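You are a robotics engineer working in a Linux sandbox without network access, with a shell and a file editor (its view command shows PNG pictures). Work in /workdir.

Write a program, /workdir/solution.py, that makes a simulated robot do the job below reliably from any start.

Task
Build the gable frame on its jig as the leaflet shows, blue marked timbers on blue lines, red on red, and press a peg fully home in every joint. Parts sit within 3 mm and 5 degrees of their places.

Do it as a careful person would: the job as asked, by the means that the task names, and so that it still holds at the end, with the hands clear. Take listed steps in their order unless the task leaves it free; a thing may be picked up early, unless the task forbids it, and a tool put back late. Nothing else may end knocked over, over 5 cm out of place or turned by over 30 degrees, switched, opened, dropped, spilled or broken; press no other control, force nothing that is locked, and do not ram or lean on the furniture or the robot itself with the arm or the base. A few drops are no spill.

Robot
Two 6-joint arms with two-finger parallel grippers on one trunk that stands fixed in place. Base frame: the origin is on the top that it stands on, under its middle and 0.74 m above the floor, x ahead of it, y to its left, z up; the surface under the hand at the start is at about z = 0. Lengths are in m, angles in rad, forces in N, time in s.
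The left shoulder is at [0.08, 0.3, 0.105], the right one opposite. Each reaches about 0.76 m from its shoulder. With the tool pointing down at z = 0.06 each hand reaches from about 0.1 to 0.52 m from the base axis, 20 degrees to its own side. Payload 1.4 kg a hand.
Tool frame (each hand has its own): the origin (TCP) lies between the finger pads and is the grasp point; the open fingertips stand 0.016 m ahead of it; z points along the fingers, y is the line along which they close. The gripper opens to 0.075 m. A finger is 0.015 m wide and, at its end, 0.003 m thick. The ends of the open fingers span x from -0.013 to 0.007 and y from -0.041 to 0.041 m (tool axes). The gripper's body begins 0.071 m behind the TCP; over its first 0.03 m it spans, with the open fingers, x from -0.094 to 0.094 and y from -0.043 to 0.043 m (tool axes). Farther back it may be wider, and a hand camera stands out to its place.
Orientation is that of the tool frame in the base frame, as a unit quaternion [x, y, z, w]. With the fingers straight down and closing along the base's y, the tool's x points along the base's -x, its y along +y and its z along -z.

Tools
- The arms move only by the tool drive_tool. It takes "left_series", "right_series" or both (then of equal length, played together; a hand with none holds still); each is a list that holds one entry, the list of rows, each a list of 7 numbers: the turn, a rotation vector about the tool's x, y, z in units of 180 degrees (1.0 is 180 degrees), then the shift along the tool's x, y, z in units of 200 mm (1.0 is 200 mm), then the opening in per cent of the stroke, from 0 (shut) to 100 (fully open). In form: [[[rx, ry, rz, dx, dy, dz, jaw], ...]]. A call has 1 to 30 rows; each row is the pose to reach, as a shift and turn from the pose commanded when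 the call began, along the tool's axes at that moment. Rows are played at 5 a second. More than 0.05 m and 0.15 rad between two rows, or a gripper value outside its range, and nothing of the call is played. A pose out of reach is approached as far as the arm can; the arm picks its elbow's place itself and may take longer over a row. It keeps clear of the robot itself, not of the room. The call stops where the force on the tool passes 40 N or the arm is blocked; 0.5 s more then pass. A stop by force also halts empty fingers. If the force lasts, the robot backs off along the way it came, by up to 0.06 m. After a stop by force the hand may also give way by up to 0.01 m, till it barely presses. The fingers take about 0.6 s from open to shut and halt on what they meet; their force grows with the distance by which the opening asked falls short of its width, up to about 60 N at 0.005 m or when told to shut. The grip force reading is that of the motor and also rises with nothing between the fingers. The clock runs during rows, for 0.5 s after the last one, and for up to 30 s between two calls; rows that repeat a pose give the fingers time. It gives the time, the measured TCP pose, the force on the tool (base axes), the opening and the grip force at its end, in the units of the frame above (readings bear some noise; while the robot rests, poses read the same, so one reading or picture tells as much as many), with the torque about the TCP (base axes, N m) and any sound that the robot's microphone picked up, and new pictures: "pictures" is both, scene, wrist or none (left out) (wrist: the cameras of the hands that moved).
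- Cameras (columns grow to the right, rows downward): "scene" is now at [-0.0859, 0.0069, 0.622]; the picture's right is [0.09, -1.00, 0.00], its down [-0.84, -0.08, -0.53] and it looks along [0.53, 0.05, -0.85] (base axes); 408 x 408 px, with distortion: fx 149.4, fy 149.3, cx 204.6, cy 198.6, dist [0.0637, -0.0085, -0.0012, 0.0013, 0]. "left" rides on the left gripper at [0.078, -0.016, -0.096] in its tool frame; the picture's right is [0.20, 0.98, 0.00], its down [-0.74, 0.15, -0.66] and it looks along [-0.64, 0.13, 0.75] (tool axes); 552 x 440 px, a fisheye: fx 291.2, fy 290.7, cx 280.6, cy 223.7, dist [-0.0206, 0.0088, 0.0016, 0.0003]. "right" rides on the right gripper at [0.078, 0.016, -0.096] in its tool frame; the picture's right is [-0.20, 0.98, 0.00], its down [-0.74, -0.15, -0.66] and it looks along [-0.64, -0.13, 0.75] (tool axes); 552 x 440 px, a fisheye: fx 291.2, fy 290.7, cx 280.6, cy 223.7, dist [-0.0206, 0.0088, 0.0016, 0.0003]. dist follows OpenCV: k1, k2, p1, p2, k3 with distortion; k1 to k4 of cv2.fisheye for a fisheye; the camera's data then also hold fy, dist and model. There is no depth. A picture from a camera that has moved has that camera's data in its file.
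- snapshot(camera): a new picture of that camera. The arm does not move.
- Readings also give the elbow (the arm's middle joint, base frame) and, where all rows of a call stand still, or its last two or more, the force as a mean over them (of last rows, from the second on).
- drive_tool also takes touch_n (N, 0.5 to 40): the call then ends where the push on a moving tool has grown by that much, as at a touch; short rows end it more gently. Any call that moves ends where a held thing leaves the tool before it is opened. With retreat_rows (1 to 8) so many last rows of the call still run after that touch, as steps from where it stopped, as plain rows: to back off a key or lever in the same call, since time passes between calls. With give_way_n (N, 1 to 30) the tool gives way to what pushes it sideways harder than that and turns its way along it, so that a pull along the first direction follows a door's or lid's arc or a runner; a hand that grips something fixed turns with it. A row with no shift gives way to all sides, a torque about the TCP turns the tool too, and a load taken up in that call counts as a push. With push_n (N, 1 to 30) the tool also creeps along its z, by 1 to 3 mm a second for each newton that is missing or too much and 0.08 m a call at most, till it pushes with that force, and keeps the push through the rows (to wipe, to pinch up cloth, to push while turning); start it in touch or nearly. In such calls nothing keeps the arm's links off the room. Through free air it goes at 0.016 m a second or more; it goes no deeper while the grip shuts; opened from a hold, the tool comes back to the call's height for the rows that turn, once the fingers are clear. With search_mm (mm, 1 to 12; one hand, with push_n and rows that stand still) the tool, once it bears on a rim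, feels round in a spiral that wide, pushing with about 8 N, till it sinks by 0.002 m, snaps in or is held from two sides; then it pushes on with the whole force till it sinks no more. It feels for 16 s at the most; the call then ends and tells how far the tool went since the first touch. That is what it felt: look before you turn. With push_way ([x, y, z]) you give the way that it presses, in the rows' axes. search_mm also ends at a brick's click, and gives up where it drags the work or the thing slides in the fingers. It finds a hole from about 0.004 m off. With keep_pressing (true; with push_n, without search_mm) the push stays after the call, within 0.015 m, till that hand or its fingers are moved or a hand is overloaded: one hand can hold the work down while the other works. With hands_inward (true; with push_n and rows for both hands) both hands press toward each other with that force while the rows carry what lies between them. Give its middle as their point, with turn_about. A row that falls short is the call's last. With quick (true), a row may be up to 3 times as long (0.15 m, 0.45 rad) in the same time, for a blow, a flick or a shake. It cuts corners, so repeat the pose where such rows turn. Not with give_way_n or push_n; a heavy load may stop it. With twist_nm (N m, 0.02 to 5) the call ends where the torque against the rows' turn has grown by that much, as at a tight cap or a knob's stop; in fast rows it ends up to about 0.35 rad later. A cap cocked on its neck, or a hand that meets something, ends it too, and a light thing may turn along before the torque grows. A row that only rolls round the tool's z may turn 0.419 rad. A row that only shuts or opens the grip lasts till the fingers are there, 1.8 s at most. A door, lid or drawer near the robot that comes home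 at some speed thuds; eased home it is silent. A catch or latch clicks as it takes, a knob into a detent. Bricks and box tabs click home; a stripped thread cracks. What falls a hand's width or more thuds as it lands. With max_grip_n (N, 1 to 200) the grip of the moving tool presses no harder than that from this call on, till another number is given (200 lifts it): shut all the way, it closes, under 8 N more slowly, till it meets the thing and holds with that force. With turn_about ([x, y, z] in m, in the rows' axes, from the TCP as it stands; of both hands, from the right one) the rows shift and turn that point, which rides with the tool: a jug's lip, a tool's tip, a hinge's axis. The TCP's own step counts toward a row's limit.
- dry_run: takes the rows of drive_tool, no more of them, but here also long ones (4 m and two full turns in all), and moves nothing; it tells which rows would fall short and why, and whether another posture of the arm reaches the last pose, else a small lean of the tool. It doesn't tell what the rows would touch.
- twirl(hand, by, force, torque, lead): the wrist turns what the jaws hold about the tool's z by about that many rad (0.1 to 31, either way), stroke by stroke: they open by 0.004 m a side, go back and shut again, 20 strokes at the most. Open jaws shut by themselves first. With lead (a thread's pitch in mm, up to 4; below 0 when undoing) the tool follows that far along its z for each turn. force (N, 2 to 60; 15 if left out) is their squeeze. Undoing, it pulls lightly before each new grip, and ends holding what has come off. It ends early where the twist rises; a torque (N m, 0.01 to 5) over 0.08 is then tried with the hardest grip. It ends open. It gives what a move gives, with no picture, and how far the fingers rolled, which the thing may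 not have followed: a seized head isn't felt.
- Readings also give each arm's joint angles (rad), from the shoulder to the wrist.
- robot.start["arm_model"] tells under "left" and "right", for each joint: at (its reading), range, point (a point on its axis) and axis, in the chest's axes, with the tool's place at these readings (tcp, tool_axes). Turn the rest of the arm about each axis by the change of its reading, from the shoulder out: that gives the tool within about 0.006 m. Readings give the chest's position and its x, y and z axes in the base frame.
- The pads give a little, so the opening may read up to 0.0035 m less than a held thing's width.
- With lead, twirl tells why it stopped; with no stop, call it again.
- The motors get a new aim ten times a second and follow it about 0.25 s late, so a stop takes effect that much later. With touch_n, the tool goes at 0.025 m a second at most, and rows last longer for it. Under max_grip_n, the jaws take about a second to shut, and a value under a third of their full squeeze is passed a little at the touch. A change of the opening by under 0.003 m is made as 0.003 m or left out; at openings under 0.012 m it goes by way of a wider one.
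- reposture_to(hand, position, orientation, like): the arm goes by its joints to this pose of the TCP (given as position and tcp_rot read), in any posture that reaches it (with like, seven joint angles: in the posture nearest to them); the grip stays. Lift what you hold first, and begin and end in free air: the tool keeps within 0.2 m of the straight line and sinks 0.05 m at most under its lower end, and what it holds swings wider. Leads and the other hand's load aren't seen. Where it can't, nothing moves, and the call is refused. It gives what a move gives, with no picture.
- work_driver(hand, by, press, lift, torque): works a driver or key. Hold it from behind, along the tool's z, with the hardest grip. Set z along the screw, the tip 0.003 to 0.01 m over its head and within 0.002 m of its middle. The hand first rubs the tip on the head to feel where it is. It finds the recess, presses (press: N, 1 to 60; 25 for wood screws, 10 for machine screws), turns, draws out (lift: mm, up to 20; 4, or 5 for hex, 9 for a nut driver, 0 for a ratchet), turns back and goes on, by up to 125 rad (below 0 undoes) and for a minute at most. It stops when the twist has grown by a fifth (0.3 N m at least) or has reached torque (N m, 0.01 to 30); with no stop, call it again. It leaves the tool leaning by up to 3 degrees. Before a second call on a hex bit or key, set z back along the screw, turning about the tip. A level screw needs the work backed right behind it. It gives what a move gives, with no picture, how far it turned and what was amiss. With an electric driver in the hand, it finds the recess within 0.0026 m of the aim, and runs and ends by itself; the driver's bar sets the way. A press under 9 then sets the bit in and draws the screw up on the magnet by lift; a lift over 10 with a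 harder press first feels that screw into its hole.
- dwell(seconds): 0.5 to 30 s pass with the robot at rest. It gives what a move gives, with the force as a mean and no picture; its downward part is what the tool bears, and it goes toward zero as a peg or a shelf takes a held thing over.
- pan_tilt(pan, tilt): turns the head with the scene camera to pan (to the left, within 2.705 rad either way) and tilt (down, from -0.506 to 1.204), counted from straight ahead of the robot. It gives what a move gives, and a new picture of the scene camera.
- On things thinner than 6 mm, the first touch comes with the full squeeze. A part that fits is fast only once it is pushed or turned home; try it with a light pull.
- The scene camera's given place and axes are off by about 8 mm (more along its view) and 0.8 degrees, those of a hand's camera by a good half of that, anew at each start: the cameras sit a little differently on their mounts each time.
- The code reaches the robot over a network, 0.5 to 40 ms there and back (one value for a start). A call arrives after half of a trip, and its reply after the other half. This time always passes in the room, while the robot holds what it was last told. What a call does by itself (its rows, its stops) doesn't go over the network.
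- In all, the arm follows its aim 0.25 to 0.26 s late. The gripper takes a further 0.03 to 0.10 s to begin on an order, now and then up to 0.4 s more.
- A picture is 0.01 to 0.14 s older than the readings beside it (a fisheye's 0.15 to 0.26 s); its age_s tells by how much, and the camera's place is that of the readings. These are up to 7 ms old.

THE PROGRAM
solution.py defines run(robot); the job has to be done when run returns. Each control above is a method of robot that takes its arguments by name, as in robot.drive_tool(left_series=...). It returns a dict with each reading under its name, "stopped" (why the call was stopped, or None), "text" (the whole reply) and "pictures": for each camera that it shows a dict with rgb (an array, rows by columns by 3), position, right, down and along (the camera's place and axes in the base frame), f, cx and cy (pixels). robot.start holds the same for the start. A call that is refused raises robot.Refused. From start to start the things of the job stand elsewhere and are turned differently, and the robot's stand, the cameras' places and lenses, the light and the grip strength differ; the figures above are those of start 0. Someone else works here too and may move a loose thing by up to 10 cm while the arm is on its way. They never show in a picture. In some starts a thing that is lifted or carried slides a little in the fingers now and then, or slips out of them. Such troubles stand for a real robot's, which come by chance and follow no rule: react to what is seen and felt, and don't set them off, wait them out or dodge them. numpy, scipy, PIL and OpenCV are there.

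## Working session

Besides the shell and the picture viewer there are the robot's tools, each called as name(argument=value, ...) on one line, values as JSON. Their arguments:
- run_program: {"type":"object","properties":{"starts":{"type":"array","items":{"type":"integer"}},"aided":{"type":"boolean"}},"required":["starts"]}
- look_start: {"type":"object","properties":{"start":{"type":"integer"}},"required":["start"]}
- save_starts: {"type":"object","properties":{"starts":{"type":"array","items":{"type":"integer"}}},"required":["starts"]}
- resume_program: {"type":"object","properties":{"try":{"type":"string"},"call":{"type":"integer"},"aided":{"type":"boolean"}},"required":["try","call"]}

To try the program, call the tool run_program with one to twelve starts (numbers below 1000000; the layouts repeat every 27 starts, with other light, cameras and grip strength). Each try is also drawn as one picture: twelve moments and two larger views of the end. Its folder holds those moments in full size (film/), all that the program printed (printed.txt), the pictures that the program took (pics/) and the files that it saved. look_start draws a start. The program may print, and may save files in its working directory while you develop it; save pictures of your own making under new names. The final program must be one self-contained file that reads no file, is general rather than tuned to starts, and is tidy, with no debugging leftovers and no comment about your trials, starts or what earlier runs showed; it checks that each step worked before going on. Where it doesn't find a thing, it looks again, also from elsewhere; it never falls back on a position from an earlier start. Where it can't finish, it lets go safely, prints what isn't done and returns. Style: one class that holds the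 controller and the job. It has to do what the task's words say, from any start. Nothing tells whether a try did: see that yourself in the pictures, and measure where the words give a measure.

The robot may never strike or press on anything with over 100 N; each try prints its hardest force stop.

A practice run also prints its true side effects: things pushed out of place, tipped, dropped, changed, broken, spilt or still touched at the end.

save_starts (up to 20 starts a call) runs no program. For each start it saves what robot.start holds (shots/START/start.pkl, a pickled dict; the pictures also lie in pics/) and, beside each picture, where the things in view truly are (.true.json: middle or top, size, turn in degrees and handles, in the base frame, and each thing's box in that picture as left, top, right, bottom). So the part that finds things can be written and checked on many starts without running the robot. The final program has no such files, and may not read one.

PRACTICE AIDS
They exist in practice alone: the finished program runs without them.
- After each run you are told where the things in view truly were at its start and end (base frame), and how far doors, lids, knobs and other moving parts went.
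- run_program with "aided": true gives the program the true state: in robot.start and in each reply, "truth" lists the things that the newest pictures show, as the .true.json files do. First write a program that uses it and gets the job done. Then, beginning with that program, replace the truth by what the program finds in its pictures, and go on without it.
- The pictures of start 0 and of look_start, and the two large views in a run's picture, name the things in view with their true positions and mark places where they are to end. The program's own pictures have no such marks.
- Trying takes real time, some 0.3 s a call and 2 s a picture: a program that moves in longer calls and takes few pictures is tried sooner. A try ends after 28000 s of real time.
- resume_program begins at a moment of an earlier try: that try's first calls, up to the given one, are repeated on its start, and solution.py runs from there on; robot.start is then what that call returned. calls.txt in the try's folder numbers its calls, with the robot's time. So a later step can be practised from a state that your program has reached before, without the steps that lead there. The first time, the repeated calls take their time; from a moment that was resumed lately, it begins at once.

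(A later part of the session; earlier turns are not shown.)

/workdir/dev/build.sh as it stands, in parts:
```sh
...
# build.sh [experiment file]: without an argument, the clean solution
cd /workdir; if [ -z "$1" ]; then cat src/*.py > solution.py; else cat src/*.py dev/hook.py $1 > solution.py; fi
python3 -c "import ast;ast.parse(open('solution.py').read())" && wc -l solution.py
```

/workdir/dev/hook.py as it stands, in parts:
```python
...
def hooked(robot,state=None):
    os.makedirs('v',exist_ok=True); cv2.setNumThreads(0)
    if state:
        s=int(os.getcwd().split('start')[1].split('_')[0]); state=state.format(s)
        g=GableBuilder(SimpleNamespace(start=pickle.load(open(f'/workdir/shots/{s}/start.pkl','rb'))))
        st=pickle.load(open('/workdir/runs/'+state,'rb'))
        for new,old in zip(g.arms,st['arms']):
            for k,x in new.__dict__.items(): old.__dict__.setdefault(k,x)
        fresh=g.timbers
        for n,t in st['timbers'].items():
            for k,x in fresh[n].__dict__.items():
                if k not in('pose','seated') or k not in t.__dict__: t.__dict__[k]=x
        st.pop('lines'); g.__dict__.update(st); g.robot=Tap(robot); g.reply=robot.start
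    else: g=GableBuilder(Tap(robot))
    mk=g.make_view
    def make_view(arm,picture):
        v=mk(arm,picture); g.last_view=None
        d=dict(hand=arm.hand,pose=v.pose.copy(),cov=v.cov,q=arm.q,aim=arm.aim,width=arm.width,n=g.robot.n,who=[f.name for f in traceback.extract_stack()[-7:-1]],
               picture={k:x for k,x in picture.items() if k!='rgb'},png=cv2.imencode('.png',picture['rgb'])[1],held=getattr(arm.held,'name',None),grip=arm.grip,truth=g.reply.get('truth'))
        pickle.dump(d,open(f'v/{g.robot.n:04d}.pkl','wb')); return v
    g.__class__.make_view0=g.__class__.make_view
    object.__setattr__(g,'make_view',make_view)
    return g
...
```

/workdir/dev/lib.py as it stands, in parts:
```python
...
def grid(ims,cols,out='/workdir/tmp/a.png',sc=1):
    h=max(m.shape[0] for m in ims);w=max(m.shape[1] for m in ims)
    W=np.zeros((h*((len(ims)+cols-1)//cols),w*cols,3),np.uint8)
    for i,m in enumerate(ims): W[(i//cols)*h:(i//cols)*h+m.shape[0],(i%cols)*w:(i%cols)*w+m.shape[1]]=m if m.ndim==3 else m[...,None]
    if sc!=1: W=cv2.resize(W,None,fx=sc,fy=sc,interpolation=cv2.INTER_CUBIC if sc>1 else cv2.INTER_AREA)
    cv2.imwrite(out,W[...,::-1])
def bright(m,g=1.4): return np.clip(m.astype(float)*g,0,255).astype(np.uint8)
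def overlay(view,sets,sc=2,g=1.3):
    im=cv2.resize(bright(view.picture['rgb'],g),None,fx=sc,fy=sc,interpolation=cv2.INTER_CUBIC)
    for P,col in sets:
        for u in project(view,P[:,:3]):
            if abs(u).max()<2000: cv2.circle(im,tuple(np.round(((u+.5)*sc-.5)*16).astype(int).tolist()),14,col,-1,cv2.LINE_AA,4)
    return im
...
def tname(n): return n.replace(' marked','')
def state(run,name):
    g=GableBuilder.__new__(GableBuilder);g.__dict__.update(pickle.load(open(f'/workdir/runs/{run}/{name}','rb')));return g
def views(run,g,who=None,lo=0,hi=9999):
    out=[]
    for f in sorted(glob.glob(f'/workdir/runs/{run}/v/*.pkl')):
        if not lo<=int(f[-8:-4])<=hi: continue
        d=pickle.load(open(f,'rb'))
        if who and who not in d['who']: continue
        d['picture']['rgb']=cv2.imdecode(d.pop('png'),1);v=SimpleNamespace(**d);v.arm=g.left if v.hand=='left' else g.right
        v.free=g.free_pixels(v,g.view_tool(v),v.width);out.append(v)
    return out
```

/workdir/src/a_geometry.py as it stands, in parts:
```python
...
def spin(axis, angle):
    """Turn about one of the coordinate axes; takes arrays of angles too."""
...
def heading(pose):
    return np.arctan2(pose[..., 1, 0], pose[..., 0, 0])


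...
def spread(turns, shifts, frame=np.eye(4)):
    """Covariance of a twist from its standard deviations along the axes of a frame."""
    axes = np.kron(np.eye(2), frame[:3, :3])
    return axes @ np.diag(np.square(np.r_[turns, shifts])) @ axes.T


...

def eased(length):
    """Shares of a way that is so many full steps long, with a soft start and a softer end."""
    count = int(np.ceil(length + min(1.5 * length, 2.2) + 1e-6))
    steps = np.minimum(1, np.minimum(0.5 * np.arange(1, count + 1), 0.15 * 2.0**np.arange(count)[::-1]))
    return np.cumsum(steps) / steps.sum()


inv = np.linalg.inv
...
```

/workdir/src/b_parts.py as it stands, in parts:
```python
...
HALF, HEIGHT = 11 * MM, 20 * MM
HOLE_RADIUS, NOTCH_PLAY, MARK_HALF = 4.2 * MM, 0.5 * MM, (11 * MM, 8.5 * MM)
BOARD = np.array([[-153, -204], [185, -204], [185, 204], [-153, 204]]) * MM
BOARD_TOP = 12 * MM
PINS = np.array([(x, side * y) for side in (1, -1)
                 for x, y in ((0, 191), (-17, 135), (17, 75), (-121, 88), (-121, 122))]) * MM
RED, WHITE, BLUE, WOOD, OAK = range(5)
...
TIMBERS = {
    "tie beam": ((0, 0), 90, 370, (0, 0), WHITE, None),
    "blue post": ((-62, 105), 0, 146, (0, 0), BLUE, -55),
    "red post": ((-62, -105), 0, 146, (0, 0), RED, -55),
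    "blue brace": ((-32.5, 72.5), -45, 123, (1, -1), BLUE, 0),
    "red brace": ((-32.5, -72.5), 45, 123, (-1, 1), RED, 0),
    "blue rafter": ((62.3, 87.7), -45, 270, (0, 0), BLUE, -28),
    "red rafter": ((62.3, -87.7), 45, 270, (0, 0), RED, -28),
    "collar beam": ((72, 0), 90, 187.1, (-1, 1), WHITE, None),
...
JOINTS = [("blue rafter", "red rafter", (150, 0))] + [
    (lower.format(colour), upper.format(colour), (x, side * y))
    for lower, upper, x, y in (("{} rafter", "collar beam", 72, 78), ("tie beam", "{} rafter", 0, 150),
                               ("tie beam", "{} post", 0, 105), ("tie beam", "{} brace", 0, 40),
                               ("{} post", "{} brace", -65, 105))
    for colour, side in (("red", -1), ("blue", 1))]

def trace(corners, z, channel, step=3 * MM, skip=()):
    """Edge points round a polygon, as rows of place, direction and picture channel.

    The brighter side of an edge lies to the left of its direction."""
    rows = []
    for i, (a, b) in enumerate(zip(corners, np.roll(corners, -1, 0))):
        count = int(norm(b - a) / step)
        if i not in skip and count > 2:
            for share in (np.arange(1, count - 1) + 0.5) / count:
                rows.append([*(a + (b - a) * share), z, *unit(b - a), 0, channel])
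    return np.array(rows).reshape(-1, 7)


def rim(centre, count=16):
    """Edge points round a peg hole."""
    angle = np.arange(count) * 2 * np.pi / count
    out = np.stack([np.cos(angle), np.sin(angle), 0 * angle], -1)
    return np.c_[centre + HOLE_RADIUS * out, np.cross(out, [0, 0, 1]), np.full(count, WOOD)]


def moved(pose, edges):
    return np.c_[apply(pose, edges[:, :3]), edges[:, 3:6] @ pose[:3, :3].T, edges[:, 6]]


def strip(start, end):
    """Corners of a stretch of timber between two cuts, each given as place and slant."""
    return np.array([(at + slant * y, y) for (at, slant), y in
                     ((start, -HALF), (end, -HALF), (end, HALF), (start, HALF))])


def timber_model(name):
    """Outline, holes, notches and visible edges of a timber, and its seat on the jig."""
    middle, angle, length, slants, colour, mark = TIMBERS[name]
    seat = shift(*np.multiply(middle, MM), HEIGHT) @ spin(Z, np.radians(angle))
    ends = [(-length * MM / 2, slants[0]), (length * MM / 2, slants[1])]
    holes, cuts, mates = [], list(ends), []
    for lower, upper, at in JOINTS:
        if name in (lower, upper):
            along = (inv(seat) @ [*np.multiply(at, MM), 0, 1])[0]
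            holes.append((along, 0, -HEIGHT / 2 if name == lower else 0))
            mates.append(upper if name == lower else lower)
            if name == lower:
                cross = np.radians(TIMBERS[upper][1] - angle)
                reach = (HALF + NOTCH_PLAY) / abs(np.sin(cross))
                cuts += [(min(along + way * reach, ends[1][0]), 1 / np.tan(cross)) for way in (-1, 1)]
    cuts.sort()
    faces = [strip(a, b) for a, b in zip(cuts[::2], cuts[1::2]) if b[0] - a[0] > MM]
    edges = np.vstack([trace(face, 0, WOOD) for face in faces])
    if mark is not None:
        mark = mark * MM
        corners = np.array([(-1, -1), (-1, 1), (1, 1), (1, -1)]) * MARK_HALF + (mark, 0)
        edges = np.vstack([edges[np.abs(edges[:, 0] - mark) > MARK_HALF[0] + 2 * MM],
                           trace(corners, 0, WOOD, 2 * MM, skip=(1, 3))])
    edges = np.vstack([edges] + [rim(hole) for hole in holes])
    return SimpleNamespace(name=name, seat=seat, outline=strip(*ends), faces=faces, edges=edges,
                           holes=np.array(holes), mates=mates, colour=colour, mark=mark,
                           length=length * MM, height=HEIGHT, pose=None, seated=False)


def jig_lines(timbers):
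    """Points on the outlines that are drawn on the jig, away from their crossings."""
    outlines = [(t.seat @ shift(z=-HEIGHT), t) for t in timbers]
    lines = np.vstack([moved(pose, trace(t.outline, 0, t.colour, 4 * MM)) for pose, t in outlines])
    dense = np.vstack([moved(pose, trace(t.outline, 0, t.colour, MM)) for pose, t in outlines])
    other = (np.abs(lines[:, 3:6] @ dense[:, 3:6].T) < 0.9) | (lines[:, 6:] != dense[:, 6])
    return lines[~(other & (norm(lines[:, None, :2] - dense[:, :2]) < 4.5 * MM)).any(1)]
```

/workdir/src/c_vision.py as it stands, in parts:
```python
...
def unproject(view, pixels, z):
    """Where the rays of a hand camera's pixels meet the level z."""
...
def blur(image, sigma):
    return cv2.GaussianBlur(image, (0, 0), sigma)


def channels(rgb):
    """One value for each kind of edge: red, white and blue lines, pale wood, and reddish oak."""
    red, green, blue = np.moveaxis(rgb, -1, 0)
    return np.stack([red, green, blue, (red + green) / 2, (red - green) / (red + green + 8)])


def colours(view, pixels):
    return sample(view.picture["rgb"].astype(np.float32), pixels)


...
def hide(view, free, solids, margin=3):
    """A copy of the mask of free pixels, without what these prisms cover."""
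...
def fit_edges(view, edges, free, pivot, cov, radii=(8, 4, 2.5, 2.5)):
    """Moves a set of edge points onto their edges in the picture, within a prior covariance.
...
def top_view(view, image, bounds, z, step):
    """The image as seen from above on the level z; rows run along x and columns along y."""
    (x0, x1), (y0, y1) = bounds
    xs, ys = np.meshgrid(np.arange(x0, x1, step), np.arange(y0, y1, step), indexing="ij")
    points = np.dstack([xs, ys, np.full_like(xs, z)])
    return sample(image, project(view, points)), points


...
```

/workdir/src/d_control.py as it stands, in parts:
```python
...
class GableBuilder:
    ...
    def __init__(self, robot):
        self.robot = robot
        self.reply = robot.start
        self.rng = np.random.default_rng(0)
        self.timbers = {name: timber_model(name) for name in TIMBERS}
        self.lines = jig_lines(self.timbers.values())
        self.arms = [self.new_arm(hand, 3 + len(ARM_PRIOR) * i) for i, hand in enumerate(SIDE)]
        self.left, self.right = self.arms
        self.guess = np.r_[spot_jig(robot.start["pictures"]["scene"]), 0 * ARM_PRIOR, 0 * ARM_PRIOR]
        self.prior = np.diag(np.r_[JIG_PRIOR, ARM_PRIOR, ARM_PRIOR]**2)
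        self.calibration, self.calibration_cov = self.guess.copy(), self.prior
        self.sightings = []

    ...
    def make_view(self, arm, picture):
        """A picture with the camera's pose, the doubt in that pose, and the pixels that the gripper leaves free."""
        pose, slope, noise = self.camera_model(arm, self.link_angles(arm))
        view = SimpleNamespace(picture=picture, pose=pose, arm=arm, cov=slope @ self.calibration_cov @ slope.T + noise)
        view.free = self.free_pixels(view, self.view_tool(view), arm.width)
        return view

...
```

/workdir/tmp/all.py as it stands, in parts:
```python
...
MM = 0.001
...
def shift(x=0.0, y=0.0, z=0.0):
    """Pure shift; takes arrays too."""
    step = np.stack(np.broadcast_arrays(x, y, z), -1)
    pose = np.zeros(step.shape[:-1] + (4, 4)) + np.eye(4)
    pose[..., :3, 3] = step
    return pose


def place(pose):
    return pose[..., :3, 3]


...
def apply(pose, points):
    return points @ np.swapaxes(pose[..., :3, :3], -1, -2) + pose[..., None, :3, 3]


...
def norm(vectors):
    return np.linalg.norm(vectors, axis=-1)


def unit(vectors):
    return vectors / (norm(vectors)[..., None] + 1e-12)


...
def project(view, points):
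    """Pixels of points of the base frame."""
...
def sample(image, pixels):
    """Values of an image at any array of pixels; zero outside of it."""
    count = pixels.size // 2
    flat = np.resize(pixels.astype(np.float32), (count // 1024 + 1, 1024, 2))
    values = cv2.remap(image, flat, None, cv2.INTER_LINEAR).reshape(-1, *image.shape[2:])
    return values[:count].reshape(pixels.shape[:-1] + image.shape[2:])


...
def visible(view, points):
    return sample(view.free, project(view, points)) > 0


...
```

View /workdir/tmp/a.png

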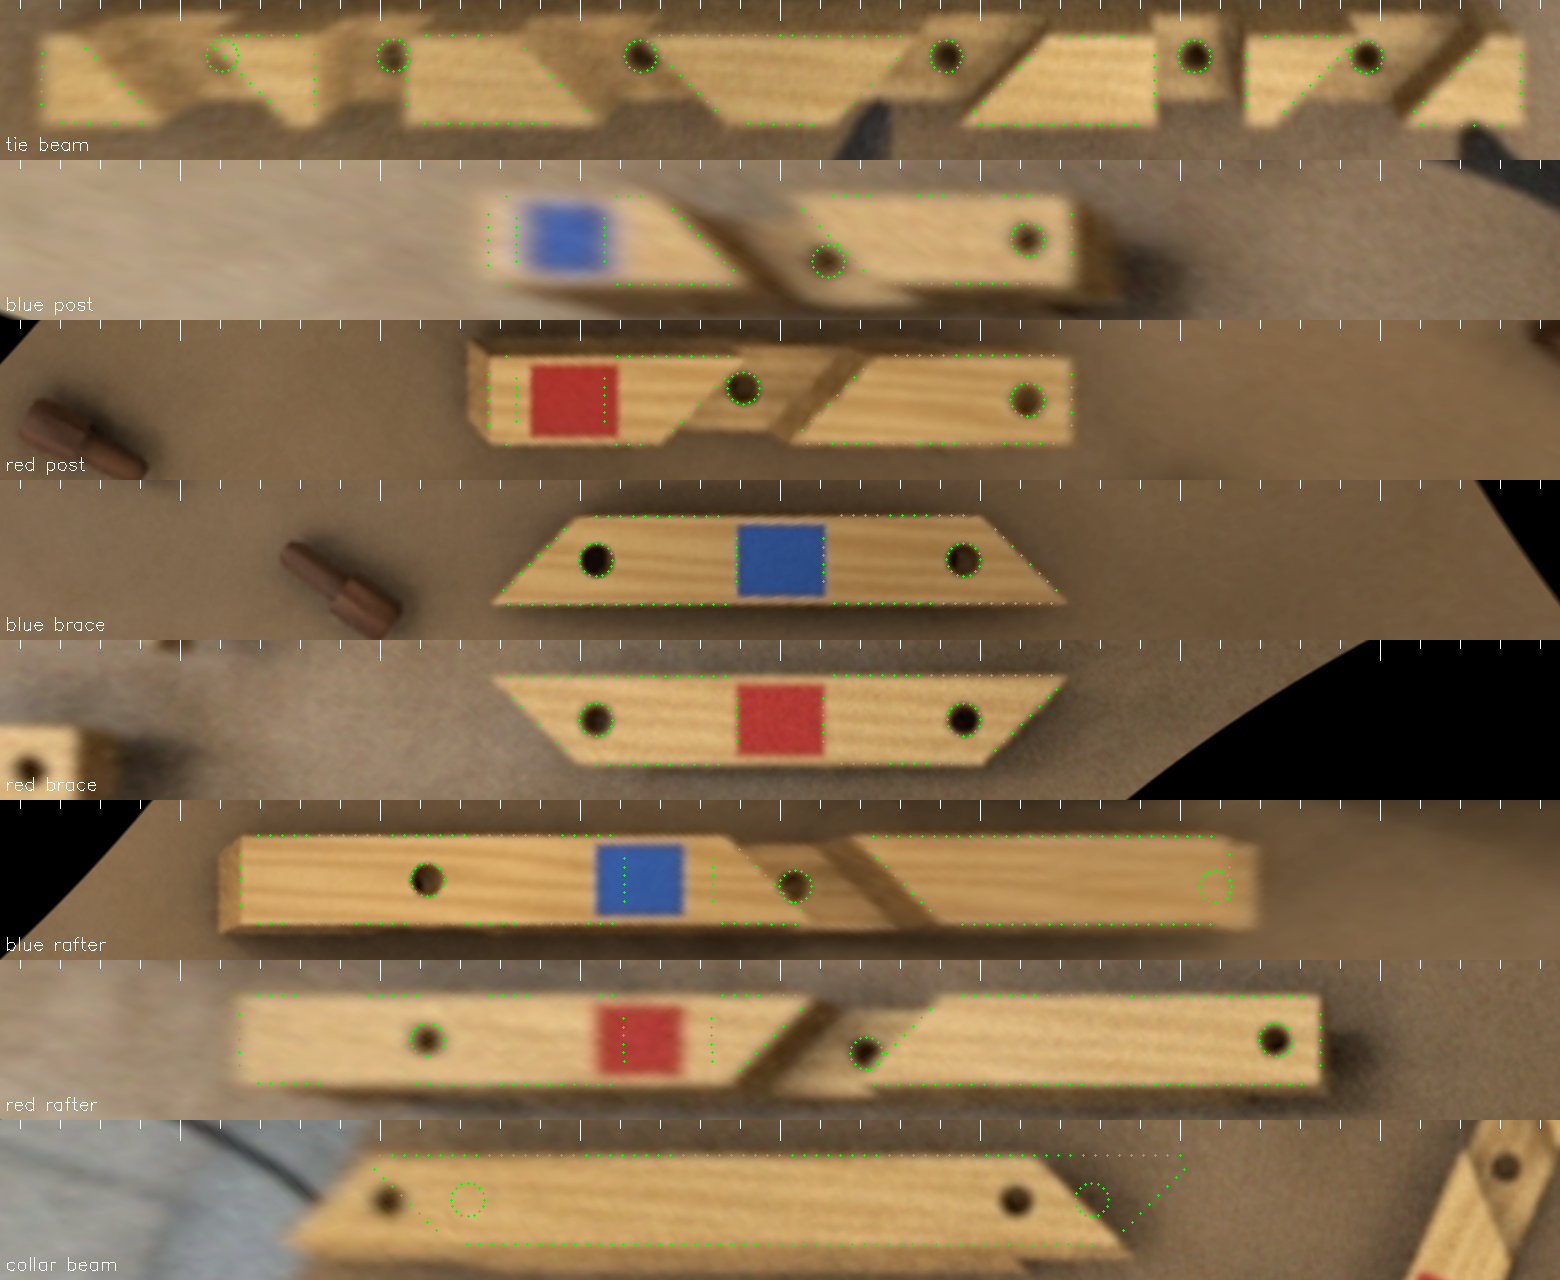

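```bash
cd /workdir && sed -i 's/BLUE, -55)/BLUE, -51.5)/; s/RED, -55)/RED, -51.5)/; s/BLUE, -28)/BLUE, -35)/; s/RED, -28)/RED, -35)/; s/(11 \* MM, 8.5 \* MM)/(11 * MM, 9 * MM)/' src/b_parts.py && cat > tmp/t15.py <<'E'
exec(open('/workdir/dev/lib.py').read())
run='008_start0'
g=state(run,'survey.pkl');V=views(run,g,'survey')
print({t['name'] for v in V for t in v.truth})
P=shift(.36,-.33,.026)
ims=[]
R=sorted([v for v in V if v.hand=='right'],key=lambda v:norm(place(v.pose)[:2]-place(P)[:2]))
for v in R[:2]:
    k=4;xs=np.arange(-130*k,190*k)/k*MM;ys=np.arange(-50*k,60*k)/k*MM
    G=np.dstack([*np.meshgrid(xs,-ys),np.zeros((len(ys),len(xs)))])
    im=bright(sample(v.picture['rgb'],project(v,apply(P,G))),1.3)
    for x in range(-130,191,10): cv2.line(im,((x+130)*k,0),((x+130)*k,8 if x%50 else 20),(255,255,255),1)
    ims.append(im)
W=views('010_start0',g,lo=14)
row=[]
for v in W:
    for p in apply(g.jig,np.c_[PINS,np.zeros(10)]):
        d=p-place(v.pose);u=project(v,p)
        if visible(v,p[None])[0] and norm(d)<.19 and 30<u[0]<520 and 40<u[1]<400:
            row.append((-unit(d)[2],v,p))
row.sort(key=lambda r:r[0]);t=[]
for c,v,p in row[::max(1,len(row)//5)][:5]:
    im=overlay(v,[(p+np.outer([0,5,10,15],[0,0,MM]),(0,255,0))],sc=4);u=(project(v,p+[0,0,.005])*4).astype(int)
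    t.append(np.pad(im,((128,128),(128,128),(0,0)))[u[1]:u[1]+256,u[0]:u[0]+256]);print(c)
ims.append(np.hstack(t))
cv2.imwrite('tmp/a.png',np.vstack(ims)[...,::-1])
E
python3 tmp/t15.py
```

```text
{'red marked brace', 'folded work shorts', 'blue marked rafter', 'leaflet', 'peg block', 'tie beam', 'blue marked post', 'red marked post', 'oak peg', 'red marked rafter', 'collar beam', 'blue marked brace'}
0.527661606563122
0.6168460463279433
0.7657134350167856
0.7926927121535163
0.8335798795981209
```

View /workdir/tmp/a.png

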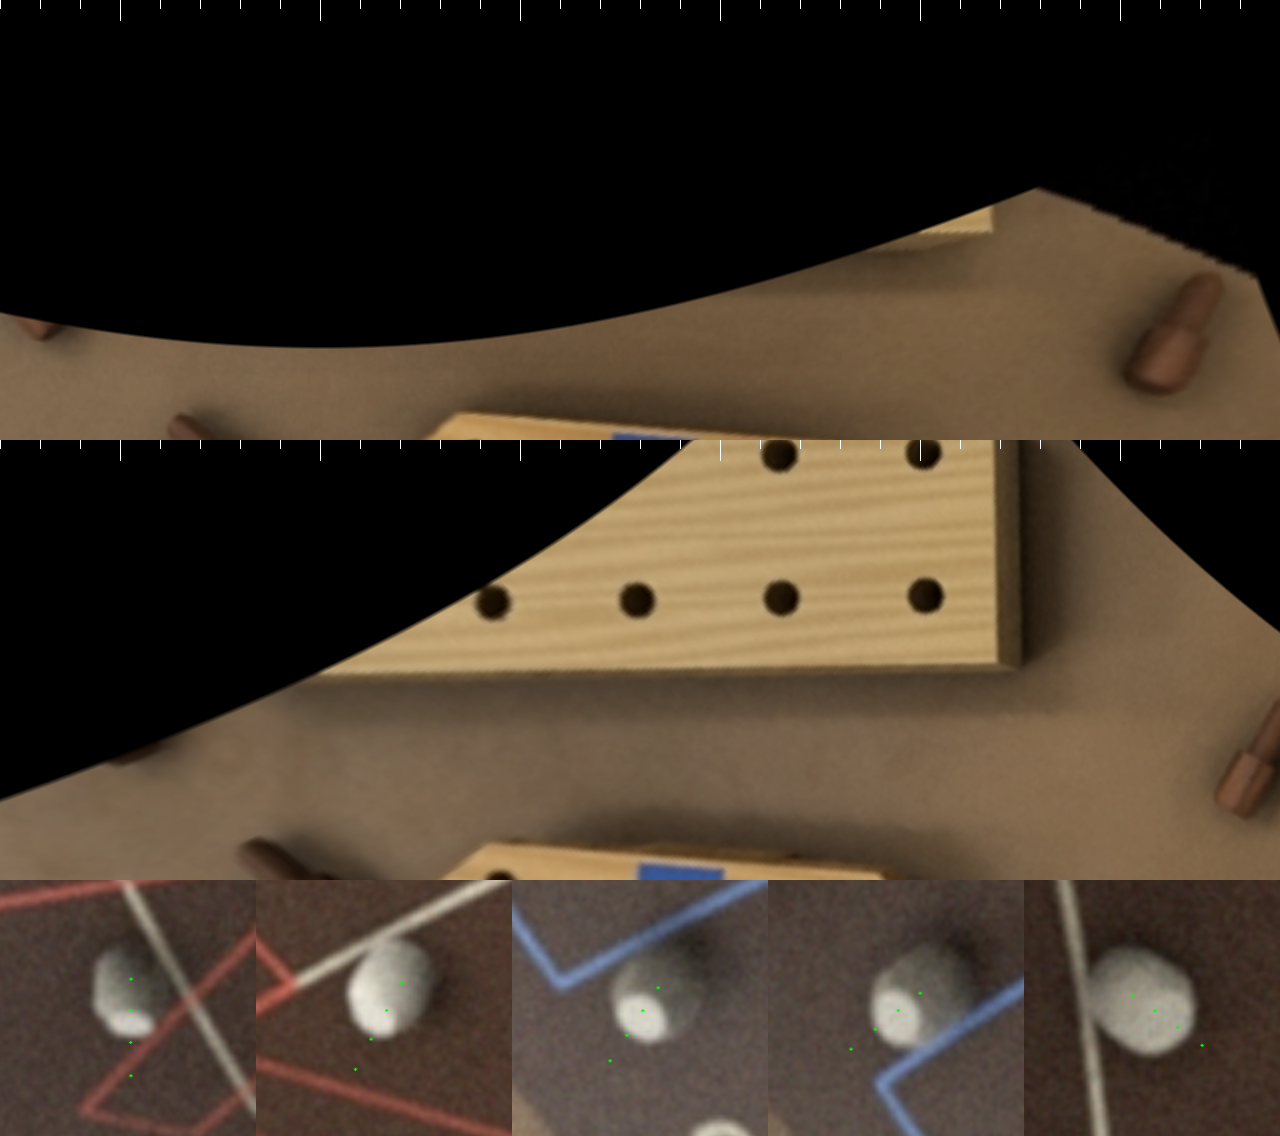

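```bash
cd /workdir && python3 - <<'E'
s=open('src/b_parts.py').read()
old=s[s.index('def timber_model(name):'):s.index('def jig_lines')]
new='''def flat_thing(name, outline, height, faces, holes, colour=WHITE, mark=None):
    """A timber or the peg block: its top faces, holes and mark give the edges that a camera sees."""
    holes = np.array(holes)
    edges = [trace(face, 0, WOOD) for face in faces] + [rim(hole) for hole in holes]
    keys = [(WHITE, hole) for hole in holes]
    if mark is not None:
        corners = np.array([(-1, -1), (-1, 1), (1, 1), (1, -1)]) * MARK_HALF + (mark, 0)
        edges = [part[np.abs(part[:, 0] - mark) > MARK_HALF[0] + 2 * MM] for part in edges]
        edges.append(trace(corners, 0, WOOD, skip=(1, 3)))
        keys.append((colour, np.array([mark, 0, 0])))
    return SimpleNamespace(name=name, outline=outline, height=height, faces=faces, holes=holes, keys=keys,
                           edges=np.vstack(edges), pose=None, cov=None, seated=False)


def block_model():
    outline = np.array([(-1, -1), (1, -1), (1, 1), (-1, 1)]) * (107.5 * MM, 35 * MM)
    holes = [(x * MM, y * MM, 0) for x in range(-90, 91, 36) for y in (-18, 18)]
    return flat_thing("peg block", outline, 26 * MM, [outline], holes)


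def timber_model(name):
    """A timber with its notches, its seat on the jig, and the timber that it meets at each hole."""
    middle, angle, length, slants, colour, mark = TIMBERS[name]
    seat = shift(*np.multiply(middle, MM), HEIGHT) @ spin(Z, np.radians(angle))
    ends = [(-length * MM / 2, slants[0]), (length * MM / 2, slants[1])]
    holes, cuts, mates = [], list(ends), []
    for lower, upper, at in JOINTS:
        if name in (lower, upper):
            along = (inv(seat) @ [*np.multiply(at, MM), 0, 1])[0]
            holes.append((along, 0, -HEIGHT / 2 if name == lower else 0))
            mates.append(upper if name == lower else lower)
            if name == lower:
                cross = np.radians(TIMBERS[upper][1] - angle)
                reach = (HALF + NOTCH_PLAY) / abs(np.sin(cross))
                cuts += [(min(along + way * reach, ends[1][0]), 1 / np.tan(cross)) for way in (-1, 1)]
    cuts.sort()
    faces = [strip(a, b) for a, b in zip(cuts[::2], cuts[1::2]) if b[0] - a[0] > MM]
    timber = flat_thing(name, strip(*ends), HEIGHT, faces, holes, colour, mark if mark is None else mark * MM)
    timber.seat, timber.mates, timber.colour = seat, mates, colour
    return timber


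'''
s=s.replace(old,new)
old=s[s.index('def trace('):s.index('def rim(')]
new='''def trace(corners, z, channel, skip=()):
    """Edge points round a polygon, as rows of place, direction and picture channel.

    The brighter side of an edge lies to the left of its direction."""
    rows = []
    for i, (a, b) in enumerate(zip(corners, np.roll(corners, -1, 0))):
        length = norm(b - a)
        count = int(length / (5 * MM if length > 35 * MM else 3 * MM))
        if i not in skip:
            rows += [[*(a + unit(b - a) * at), z, *unit(b - a), 0, channel]
                     for at in np.linspace(3 * MM, length - 3 * MM, count * (count > 2))]
    return np.array(rows).reshape(-1, 7)


'''
s=s.replace(old,new)
old=s[s.index('def jig_lines'):]
new='''def jig_lines(timbers):
    """Points on the outlines that are drawn on the jig, away from their crossings."""
    parts = [moved(t.seat @ shift(z=-HEIGHT), trace(t.outline, 0, t.colour)) for t in timbers]
    gaps = [[np.abs(outside(other.outline, apply(inv(other.seat), part[:, :3]))) > 4 * MM
             for other in timbers if other is not timber] for part, timber in zip(parts, timbers)]
    return np.vstack([part[np.all(gap, 0)] for part, gap in zip(parts, gaps)])
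'''
s=s.replace(old,new)
s=s.replace("HOLE_RADIUS, NOTCH_PLAY, MARK_HALF = 4.2 * MM, 0.5 * MM,","HOLE_RADIUS, NOTCH_PLAY, MARK_HALF = 4.2 * MM, 0.4 * MM,")
s=s.replace("BOARD_TOP = 12 * MM\n","BOARD_TOP, PIN_RADIUS, PIN_HEIGHT = 12 * MM, 5 * MM, 8 * MM\n")
open('src/b_parts.py','w').write(s)
s=open('src/a_geometry.py').read()
s=s.replace('''def eased(length):''','''def outside(corners, points):
    """About how far points lie outside a convex polygon, seen from above; negative within it."""
    along = unit(np.roll(corners, -1, 0) - corners)
    normals = np.c_[along[:, 1], -along[:, 0]]
    return (points[..., :2] @ normals.T - (corners * normals).sum(1)).max(-1)


def eased(length):''')
open('src/a_geometry.py','w').write(s)
s=open('src/d_control.py').read()
s=s.replace("self.lines = jig_lines(self.timbers.values())","self.block, self.pegs = block_model(), []\n        self.lines = jig_lines(list(self.timbers.values()))")
open('src/d_control.py','w').write(s)
s=open('src/c_vision.py').read()
s+='''

def disc(radius, inner=-1):
    """Averaging kernel over a disc or a ring."""
    distance = np.hypot(*np.mgrid[-radius:radius + 1, -radius:radius + 1])
    kernel = (distance <= radius + 0.3) & (distance > inner)
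    return kernel / kernel.sum()


def summits(score, least, most, apart=9):
    """Cells of the highest local maxima of a map."""
    cells = np.argwhere((score > least) & (score >= cv2.dilate(score, np.ones((apart, apart), np.uint8))))
    return tuple(cells[np.argsort(-score[tuple(cells.T)])[:most]].T)


def below(view, z):
    """The picture's colours from above on the level z, at a millimetre a cell, and which cells it shows."""
    reach = 1.7 * (view.pose[2, 3] - z) * np.array([-1, 1])
    rgb, points = top_view(view, view.picture["rgb"].astype(np.float32), place(view.pose)[:2, None] + reach, z, MM)
    return rgb, points, visible(view, points)


def find_keys(view):
    """Pixels of what looks like a hole (under WHITE), a red mark or a blue mark."""
    rgb, points, shown = below(view, HEIGHT)
    shade = np.log(channels(rgb)[WOOD] + 8)
    red, green, blue = np.moveaxis(cv2.filter2D(rgb, -1, disc(9)) + 8, -1, 0)
    ring = cv2.morphologyEx(blur(shade, 1), cv2.MORPH_CLOSE, np.uint8(disc(6) > 0))
    scores = {WHITE: cv2.filter2D(np.minimum(ring - shade, 1), -1, disc(3) - disc(7, 5)),
              RED: (red - green) / (red + green) - 0.2, BLUE: (blue - red) / (blue + red) + 0.05}
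    shown = cv2.erode(np.uint8(shown), np.ones((11, 11), np.uint8))
    return {kind: project(view, points[summits(np.float32(score * shown), 0.15, 40)]) for kind, score in scores.items()}


def exposed(view, thing, pose):
    """The thing's edge points at this pose, without those that the walls of its notches hide."""
    points, eye = thing.edges[:, :3], place(inv(pose) @ view.pose)
    passing = points + (eye - points) * (points[:, 2] / (points[:, 2] - eye[2]))[:, None]
    hidden = np.min([outside(face, passing) for face in thing.faces], 0) < MM
    return moved(pose, thing.edges[~hidden | (points[:, 2] == 0)])


def fit_thing(view, thing, pose, cov, free=None, **options):
    """Fits a flat thing to the picture; the evidence weighs the edge points that fit against those that do not."""
    free = view.free if free is None else free
    fit = fit_edges(view, exposed(view, thing, pose), free, place(pose), cov, **options)
    fit.pose = fit.motion @ pose
    fit.evidence = fit.count * (3 - 2 / max(fit.share, 0.01))
    return fit


def guess_poses(view, thing, ground):
    """Poses of a flat thing that put two of its holes or marks onto two in the picture, the likeliest first."""
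    poses = []
    for (kind_a, a), (kind_b, b) in itertools.combinations(thing.keys, 2):
        starts, ends = (unproject(view, view.keys[kind], ground + thing.height + key[2])
                        for kind, key in ((kind_a, a), (kind_b, b)))
        spans = (ends - starts[:, None])[..., :2]
        i, j = np.nonzero(np.abs(norm(spans) - norm((b - a)[:2])) < 2 * MM + 0.02 * norm(b - a))
        turn = np.arctan2(*spans[i, j].T[::-1]) - np.arctan2(*(b - a)[1::-1])
        poses.append(shift(*((starts[i] + ends[j]) / 2).T) @ spin(Z, turn) @ shift(*-(a + b) / 2))
    poses = np.concatenate(poses)
    inward = 2 * MM * np.cross([0, 0, 1], thing.edges[::2, 3:6])
    pixels = project(view, np.stack([apply(poses, thing.edges[::2, :3] + way * inward) for way in (1, -1)]))
    inner, outer = channels(colours(view, pixels))[WOOD] + 8
    score = (np.clip(np.log(inner / outer) / 0.15, -1, 1) - 0.3) * sample(view.free, pixels).all(0)
    return poses[np.argsort(-score.sum(1))]


def well_marked(view, thing, pose):
    """Whether the thing's mark, if it is in view, has its colour."""
    kind, key = thing.keys[-1]
    point = apply(pose, key[None])
    if kind == WHITE or not visible(view, point)[0]:
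        return True
    red, green, blue = colours(view, project(view, point))[0]
    return blue > 1.2 * red if kind == BLUE else red > 1.7 * green
'''
open('src/c_vision.py','w').write(s)
s=open('src/f_survey.py').read()
s+='''
    def ground(self, points):
        """Height of the jig or the table under these points."""
        return BOARD_TOP * (outside(BOARD, apply(inv(self.jig), points)) < 0)

    def detect(self, thing, views):
        """The best fit of a timber or the block in these views, or None."""
        fits = []
        for view in views:
            if view.keys is None:
                view.keys = find_keys(view)
            poses = [] if thing.pose is None else [thing.pose]
            for ground in (0, BOARD_TOP):
                guesses = guess_poses(view, thing, ground)
                poses += list(guesses[self.ground(place(guesses)) == ground][:2])
            for pose in poses:
                fit = fit_thing(view, thing, pose, spread([0.004, 0.004, 0.03], [0.004, 0.004, 0.001]), radii=(5, 3, 2.5))
                if fit.share > 0.75 and fit.count > 0.25 * len(thing.edges) and well_marked(view, thing, fit.pose):
                    fits.append(fit)
        return max(fits, key=lambda fit: fit.evidence, default=None)
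'''
open('src/f_survey.py','w').write(s)
s=open('src/d_control.py').read()
s=s.replace("view = SimpleNamespace(picture=picture, pose=pose, arm=arm, cov=slope @ self.calibration_cov @ slope.T + noise)","view = SimpleNamespace(picture=picture, pose=pose, arm=arm, keys=None,\n                               cov=slope @ self.calibration_cov @ slope.T + noise)")
open('src/d_control.py','w').write(s)
s=open('dev/lib.py').read()
s=s.replace("v=SimpleNamespace(**d);","v=SimpleNamespace(**d);v.keys=None;")
s=s.replace("""'rb')));return g""","""'rb')))
    for n,t in g.timbers.items():
        for k,x in timber_model(n).__dict__.items():
            if k not in('pose','seated','cov') or k not in t.__dict__: t.__dict__[k]=x
    g.__dict__.setdefault('block',block_model());g.__dict__.setdefault('pegs',[]);g.lines=jig_lines(list(g.timbers.values()))
    return g""")
open('dev/lib.py','w').write(s)
s=open('dev/hook.py').read()
s=s.replace("if k not in('pose','seated') or","if k not in('pose','seated','cov') or")
open('dev/hook.py','w').write(s)
E
cat > tmp/t16.py <<'E'
exec(open('/workdir/dev/lib.py').read())
for s in map(int,sys.argv[1:]):
    run=f'008_start{s}';t0=time.time()
    g=state(run,'survey.pkl');V=views(run,g,'survey')
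    T={tname(t['name']):t for v in V for t in v.truth}
    out=[]
    for th in [*g.timbers.values(),g.block]:
        f=g.detect(th,V);t=T.get(th.name)
        if f is None: out.append(f'{th.name}:NONE');continue
        if t is None: out.append(f'{th.name}:?');continue
        d=norm(place(f.pose)[:2]-t['centre'][:2])*1e3;a=(np.degrees(heading(f.pose))-t['yaw']+90)%180-90
        out.append(f"{th.name[:1]}{th.name.split()[1][:2]} {d:.0f}/{a:.0f} s{f.share:.2f} e{f.evidence:.0f}")
    print(s,len(g.lines),' | '.join(out),f'{time.time()-t0:.0f}s')
E
python3 tmp/t16.py 0 2 3 4 5 6 7 8 11 12 13
```

```text
Traceback (most recent call last):
  File "/workdir/tmp/t16.py", line 8, in <module>
    f=g.detect(th,V);t=T.get(th.name)
  File "/workdir/tmp/all.py", line 915, in detect
    view.keys = find_keys(view)
                ~~~~~~~~~^^^^^^
  File "/workdir/tmp/all.py", line 526, in find_keys
    scores = {WHITE: cv2.filter2D(np.minimum(ring - shade, 1), -1, disc(3) - disc(7, 5)),
                                                                   ~~~~~~~~^~~~~~~~~~~~
ValueError: operands could not be broadcast together with shapes (7,7) (15,15) 
```

```bash
cd /workdir && sed -i 's/disc(3) - disc(7, 5))/np.pad(disc(3), 4) - disc(7, 5))/' src/c_vision.py && python3 tmp/t16.py 0 2 3 4 5 6 7 8 11 12 13
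```

```text
0 500 tbe 15/0 s0.94 e222 | bpo 15/0 s0.99 e107 | rpo 8/0 s1.00 e113 | bbr 7/1 s1.00 e100 | rbr 21/1 s1.00 e100 | bra 10/2 s0.99 e132 | rra 13/1 s0.94 e142 | cbe 21/1 s0.91 e93 | pbl 6/-89 s1.00 e269 33s
2 500 tbe 10/0 s0.99 e192 | bpo 12/1 s1.00 e113 | rpo 8/1 s1.00 e89 | bbr 4/1 s1.00 e93 | rbr 14/1 s1.00 e99 | bra 5/1 s1.00 e122 | rra 11/1 s1.00 e170 | cbe 14/0 s1.00 e107 | peg block:? 29s
3 500 tbe 7/0 s0.96 e246 | bpo 6/-0 s1.00 e113 | rpo 6/-0 s1.00 e113 | bbr 8/-0 s0.97 e91 | rbr 8/-1 s1.00 e100 | bra 9/-0 s0.97 e140 | rra 6/-1 s0.98 e150 | cbe 4/-0 s1.00 e126 | peg block:? 26s
4 500 tbe 11/1 s0.95 e244 | bpo 8/-0 s0.97 e104 | rpo 9/1 s1.00 e113 | bbr 10/0 s1.00 e100 | rbr 12/1 s1.00 e100 | bra 11/-0 s1.00 e142 | rra 10/0 s1.00 e176 | cbe 9/0 s0.95 e108 | pbl 9/-90 s1.00 e246 30s
5 500 tbe 11/-1 s0.97 e255 | bpo 18/-1 s0.98 e107 | rpo 12/-1 s1.00 e113 | bbr 11/-2 s1.00 e98 | rbr 19/-1 s0.96 e88 | bra 11/-1 s0.97 e142 | rra 11/-2 s1.00 e124 | cbe 12/-2 s1.00 e126 | pbl 15/88 s1.00 e306 29s
6 500 tbe 8/0 s0.97 e256 | bpo 11/1 s1.00 e113 | rpo 8/1 s1.00 e107 | bbr 2/0 s1.00 e98 | rbr 9/0 s1.00 e100 | bra 4/0 s0.99 e130 | rra 8/1 s0.97 e158 | cbe 14/0 s1.00 e126 | peg block:? 28s
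7 500 tbe 8/1 s0.96 e210 | bpo 7/0 s0.99 e98 | rpo 11/1 s0.97 e103 | bbr 11/1 s1.00 e100 | rbr 7/0 s1.00 e100 | bra 11/0 s1.00 e136 | rra 8/1 s0.98 e152 | cbe 6/0 s1.00 e126 | pbl 11/-90 s1.00 e303 25s
8 500 tbe 8/1 s0.95 e221 | bpo 15/1 s1.00 e99 | rpo 7/1 s1.00 e113 | bbr 4/1 s1.00 e100 | rbr 10/1 s1.00 e100 | bra 6/1 s1.00 e135 | rra 13/1 s0.99 e174 | collar beam:NONE | peg block:? 25s
11 500 tbe 11/-1 s1.00 e303 | bpo 10/-1 s0.98 e107 | rpo 7/-0 s1.00 e113 | bbr 6/-1 s1.00 e88 | rbr 11/-1 s1.00 e100 | bra 7/-1 s0.99 e156 | rra 12/-1 s0.99 e171 | cbe 10/-0 s1.00 e123 | peg block:? 25s
12 500 tbe 12/1 s0.98 e257 | bpo 11/1 s1.00 e113 | rpo 11/1 s0.98 e107 | bbr 4/1 s1.00 e100 | rbr 13/1 s0.96 e88 | bra 5/1 s0.98 e124 | rra 12/1 s1.00 e174 | cbe 12/1 s1.00 e126 | pbl 6/-89 s1.00 e260 37s
13 500 tbe 4/0 s1.00 e260 | bpo 5/0 s1.00 e113 | rpo 7/1 s0.99 e107 | bbr 4/0 s1.00 e100 | rbr 5/0 s0.99 e97 | bra 5/0 s1.00 e150 | rra 6/0 s0.99 e174 | cbe 6/-0 s1.00 e112 | pbl 3/-90 s1.00 e239 41s
```

```bash
cd /workdir && cat > tmp/t17.py <<'E'
exec(open('/workdir/dev/lib.py').read())
run='008_start8'
g=state(run,'survey.pkl');V=views(run,g,'survey')
t=[t for v in V for t in v.truth if 'collar' in t['name']][0];print(t)
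P=shift(*t['centre'][:2],HEIGHT)@spin(Z,np.radians(t['yaw']));th=g.timbers['collar beam']
V.sort(key=lambda v:-visible(v,moved(P,th.edges)[:,:3]).mean())
ims=[]
for v in V[:3]:
    im=overlay(v,[(moved(P,th.edges),(0,255,0))],sc=1)
    for k,c in ((WHITE,(255,255,255)),(RED,(255,0,0)),(BLUE,(0,0,255))):
        for u in find_keys(v)[k]: cv2.circle(im,tuple(u.astype(int).tolist()),8,c,1)
    ims.append(im)
grid(ims,3)
E
python3 tmp/t17.py
```

```text
{'name': 'collar beam', 'centre': [0.439, 0.567, 0.01], 'size': [0.209, 0.022, 0.02], 'yaw': 170.0, 'tilt': 0, 'foot_top_z': [0.0, 0.02]}
```

View /workdir/tmp/a.png

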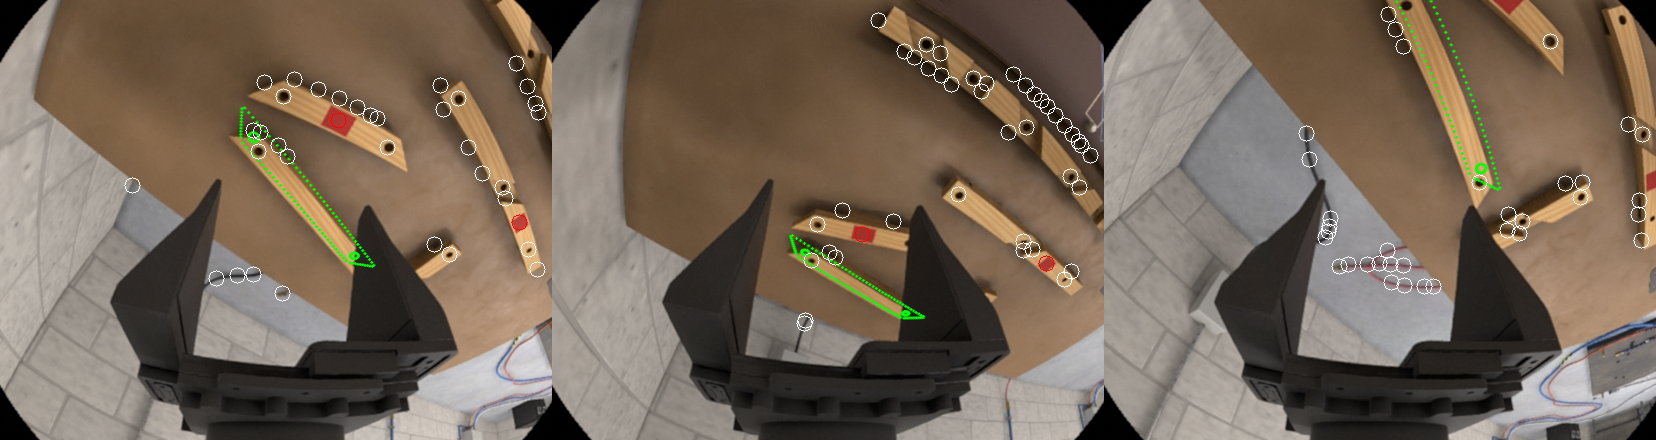

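```bash
cd /workdir && python3 - <<'E'
s=open('src/c_vision.py').read()
old=s[s.index('def disc('):s.index('def summits')]
s=s.replace(old,'')
old=s[s.index('def find_keys'):s.index('def exposed')]
new='''def find_keys(view):
    """Pixels of what looks like a hole in wood (under WHITE), a red mark or a blue mark."""
    rgb, points, shown = below(view, HEIGHT)
    shade = blur(np.log(channels(rgb)[WOOD] + 8), 1)
    ring = np.sort([np.roll(shade, np.round(1.5 * spot / MM).astype(int), (0, 1)) for spot in rim(0, 12)[:, :2]], 0)
    red, green, blue = np.moveaxis(blur(rgb, 5) + 8, -1, 0)
    scores = {WHITE: blur(ring[1] - blur(shade, 1.5), 1) * (green > 1.1 * blue),
              RED: (red - green) / (red + green) - 0.2, BLUE: (blue - red) / (blue + red) + 0.05}
    shown = cv2.erode(np.uint8(shown), np.ones((9, 9), np.uint8))
    return {kind: project(view, points[summits(score * shown, 0.15, 25)]) for kind, score in scores.items()}


def key_places(views, kind, z):
    """The holes or marks of all views on the level z, each of them once."""
    points = np.vstack([unproject(view, view.keys[kind], z) for view in views])
    near = norm(points[:, None] - points) < 2.5 * MM
    return (near @ points / near.sum(1)[:, None])[~np.triu(near, 1).any(0)]


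'''
s=s.replace(old,new)
old=s[s.index('def guess_poses'):s.index('def well_marked')]
new='''def guess_poses(views, thing, ground):
    """Poses of a flat thing that put two of its holes or marks onto two in the pictures."""
    keys = [(key, key_places(views, kind, ground + thing.height + key[2])) for kind, key in thing.keys[::-1][:6]]
    poses = []
    for (a, starts), (b, ends) in itertools.combinations(keys, 2):
        spans = (ends - starts[:, None])[..., :2]
        i, j = np.nonzero(np.abs(norm(spans) - norm((b - a)[:2])) < 2.5 * MM + 0.02 * norm(b - a))
        turn = np.arctan2(*spans[i, j].T[::-1]) - np.arctan2(*(b - a)[1::-1])
        poses.append(shift(*((starts[i] + ends[j]) / 2).T) @ spin(Z, turn) @ shift(*-(a + b) / 2))
    return np.concatenate(poses)


def outline_score(view, thing, poses):
    """A quick count of the edge points that have the brighter side within, for each of many poses."""
    inward = 2 * MM * np.cross([0, 0, 1], thing.edges[::3, 3:6])
    pixels = project(view, np.stack([apply(poses, thing.edges[::3, :3] + way * inward) for way in (1, -1)]))
    inner, outer = channels(colours(view, pixels))[WOOD] + 8
    return ((np.clip(np.log(inner / outer) / 0.15, -1, 1) - 0.3) * sample(view.free, pixels).all(0)).sum(1)


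'''
s=s.replace(old,new)
open('src/c_vision.py','w').write(s)
s=open('src/f_survey.py').read()
old=s[s.index('    def detect('):]
new='''    def detect(self, thing, views):
        """The best fit of a timber or the block in these views, or None."""
        for view in views:
            view.keys = view.keys or find_keys(view)
        poses = [] if thing.pose is None else [thing.pose[None]]
        for ground in (0, BOARD_TOP):
            guesses = guess_poses(views, thing, ground)
            poses.append(guesses[self.ground(place(guesses)) == ground])
        poses, fits = np.concatenate(poses), []
        scores = np.array([outline_score(view, thing, poses) for view in views])
        for i in np.argsort(-scores.sum(0))[:8]:
            for view in (views[j] for j in np.argsort(-scores[:, i])[:2]):
                fit = fit_thing(view, thing, poses[i], spread([0.004, 0.004, 0.03], [0.004, 0.004, MM]), radii=(5, 3, 2.5))
                if fit.share > 0.78 and fit.count > 0.25 * len(thing.edges) and well_marked(view, thing, fit.pose):
                    fits.append(fit)
        return max(fits, key=lambda fit: fit.evidence, default=None)
'''
s=s.replace(old,new)
open('src/f_survey.py','w').write(s)
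E
python3 tmp/t16.py 0 2 3 4 5 6 7 8 11 12 13
```

```text
0 500 tbe 15/0 s0.94 e222 | bpo 15/0 s0.99 e107 | rpo 8/0 s1.00 e113 | bbr 7/1 s1.00 e100 | rbr 21/1 s1.00 e100 | bra 10/2 s0.99 e132 | rra 13/1 s0.94 e142 | cbe 21/1 s0.91 e93 | pbl 6/-89 s1.00 e269 26s
2 500 tbe 10/0 s0.99 e192 | bpo 12/1 s1.00 e113 | rpo 8/1 s1.00 e89 | blue brace:NONE | rbr 14/1 s1.00 e99 | bra 5/1 s1.00 e122 | rra 10/1 s1.00 e170 | cbe 14/0 s0.99 e104 | peg block:? 15s
3 500 tbe 7/0 s0.96 e250 | bpo 6/-0 s1.00 e113 | rpo 6/-0 s1.00 e113 | bbr 8/-0 s0.97 e91 | rbr 8/-1 s1.00 e100 | bra 9/-0 s0.97 e140 | rra 6/-1 s0.98 e150 | cbe 4/-0 s1.00 e126 | peg block:? 17s
4 500 tbe 11/1 s0.95 e246 | bpo 8/-0 s0.97 e104 | rpo 9/1 s1.00 e113 | bbr 10/0 s1.00 e100 | rbr 12/1 s1.00 e100 | bra 11/-0 s1.00 e142 | rra 10/0 s1.00 e176 | cbe 9/0 s0.95 e108 | pbl 9/-90 s1.00 e246 20s
5 500 tbe 11/-1 s0.97 e258 | bpo 18/-1 s0.98 e107 | rpo 12/-1 s1.00 e113 | bbr 11/-2 s1.00 e98 | rbr 19/-1 s0.96 e88 | bra 11/-1 s0.97 e142 | rra 12/-2 s0.94 e125 | cbe 14/-2 s1.00 e126 | pbl 15/88 s1.00 e306 23s
6 500 tbe 8/0 s0.97 e256 | bpo 11/1 s1.00 e113 | rpo 8/1 s1.00 e107 | bbr 2/0 s1.00 e98 | rbr 9/0 s1.00 e100 | bra 4/0 s0.99 e130 | rra 8/1 s0.97 e158 | cbe 14/0 s1.00 e126 | peg block:? 22s
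7 500 tbe 7/1 s0.96 e208 | bpo 7/0 s0.99 e98 | rpo 11/1 s0.97 e103 | bbr 11/1 s1.00 e100 | rbr 7/0 s1.00 e100 | bra 11/0 s1.00 e136 | rra 8/1 s0.98 e152 | cbe 6/0 s1.00 e126 | pbl 11/-90 s1.00 e303 16s
8 500 tbe 8/1 s0.95 e219 | bpo 15/1 s1.00 e99 | rpo 7/1 s1.00 e113 | bbr 4/1 s1.00 e100 | rbr 10/1 s1.00 e100 | bra 6/1 s1.00 e135 | rra 13/1 s0.99 e174 | cbe 14/0 s1.00 e98 | peg block:? 16s
11 500 tbe 11/-1 s1.00 e303 | bpo 10/-1 s0.98 e107 | rpo 7/-0 s1.00 e113 | bbr 6/-1 s1.00 e88 | rbr 10/-1 s1.00 e100 | bra 7/-1 s0.99 e156 | rra 12/-1 s0.99 e171 | cbe 10/-0 s1.00 e123 | peg block:? 17s
12 500 tbe 12/1 s0.98 e248 | bpo 11/1 s1.00 e113 | rpo 11/1 s0.98 e107 | bbr 4/1 s1.00 e100 | rbr 13/1 s0.96 e88 | bra 6/1 s0.98 e124 | rra 12/1 s1.00 e174 | cbe 12/1 s1.00 e126 | pbl 6/-89 s1.00 e260 17s
13 500 tbe 4/0 s1.00 e260 | bpo 5/0 s1.00 e113 | rpo 7/1 s0.99 e107 | bbr 4/0 s1.00 e100 | rbr 5/0 s0.99 e97 | bra 5/0 s1.00 e150 | rra 6/0 s0.99 e174 | cbe 6/-0 s1.00 e112 | pbl 3/-90 s1.00 e239 15s
```

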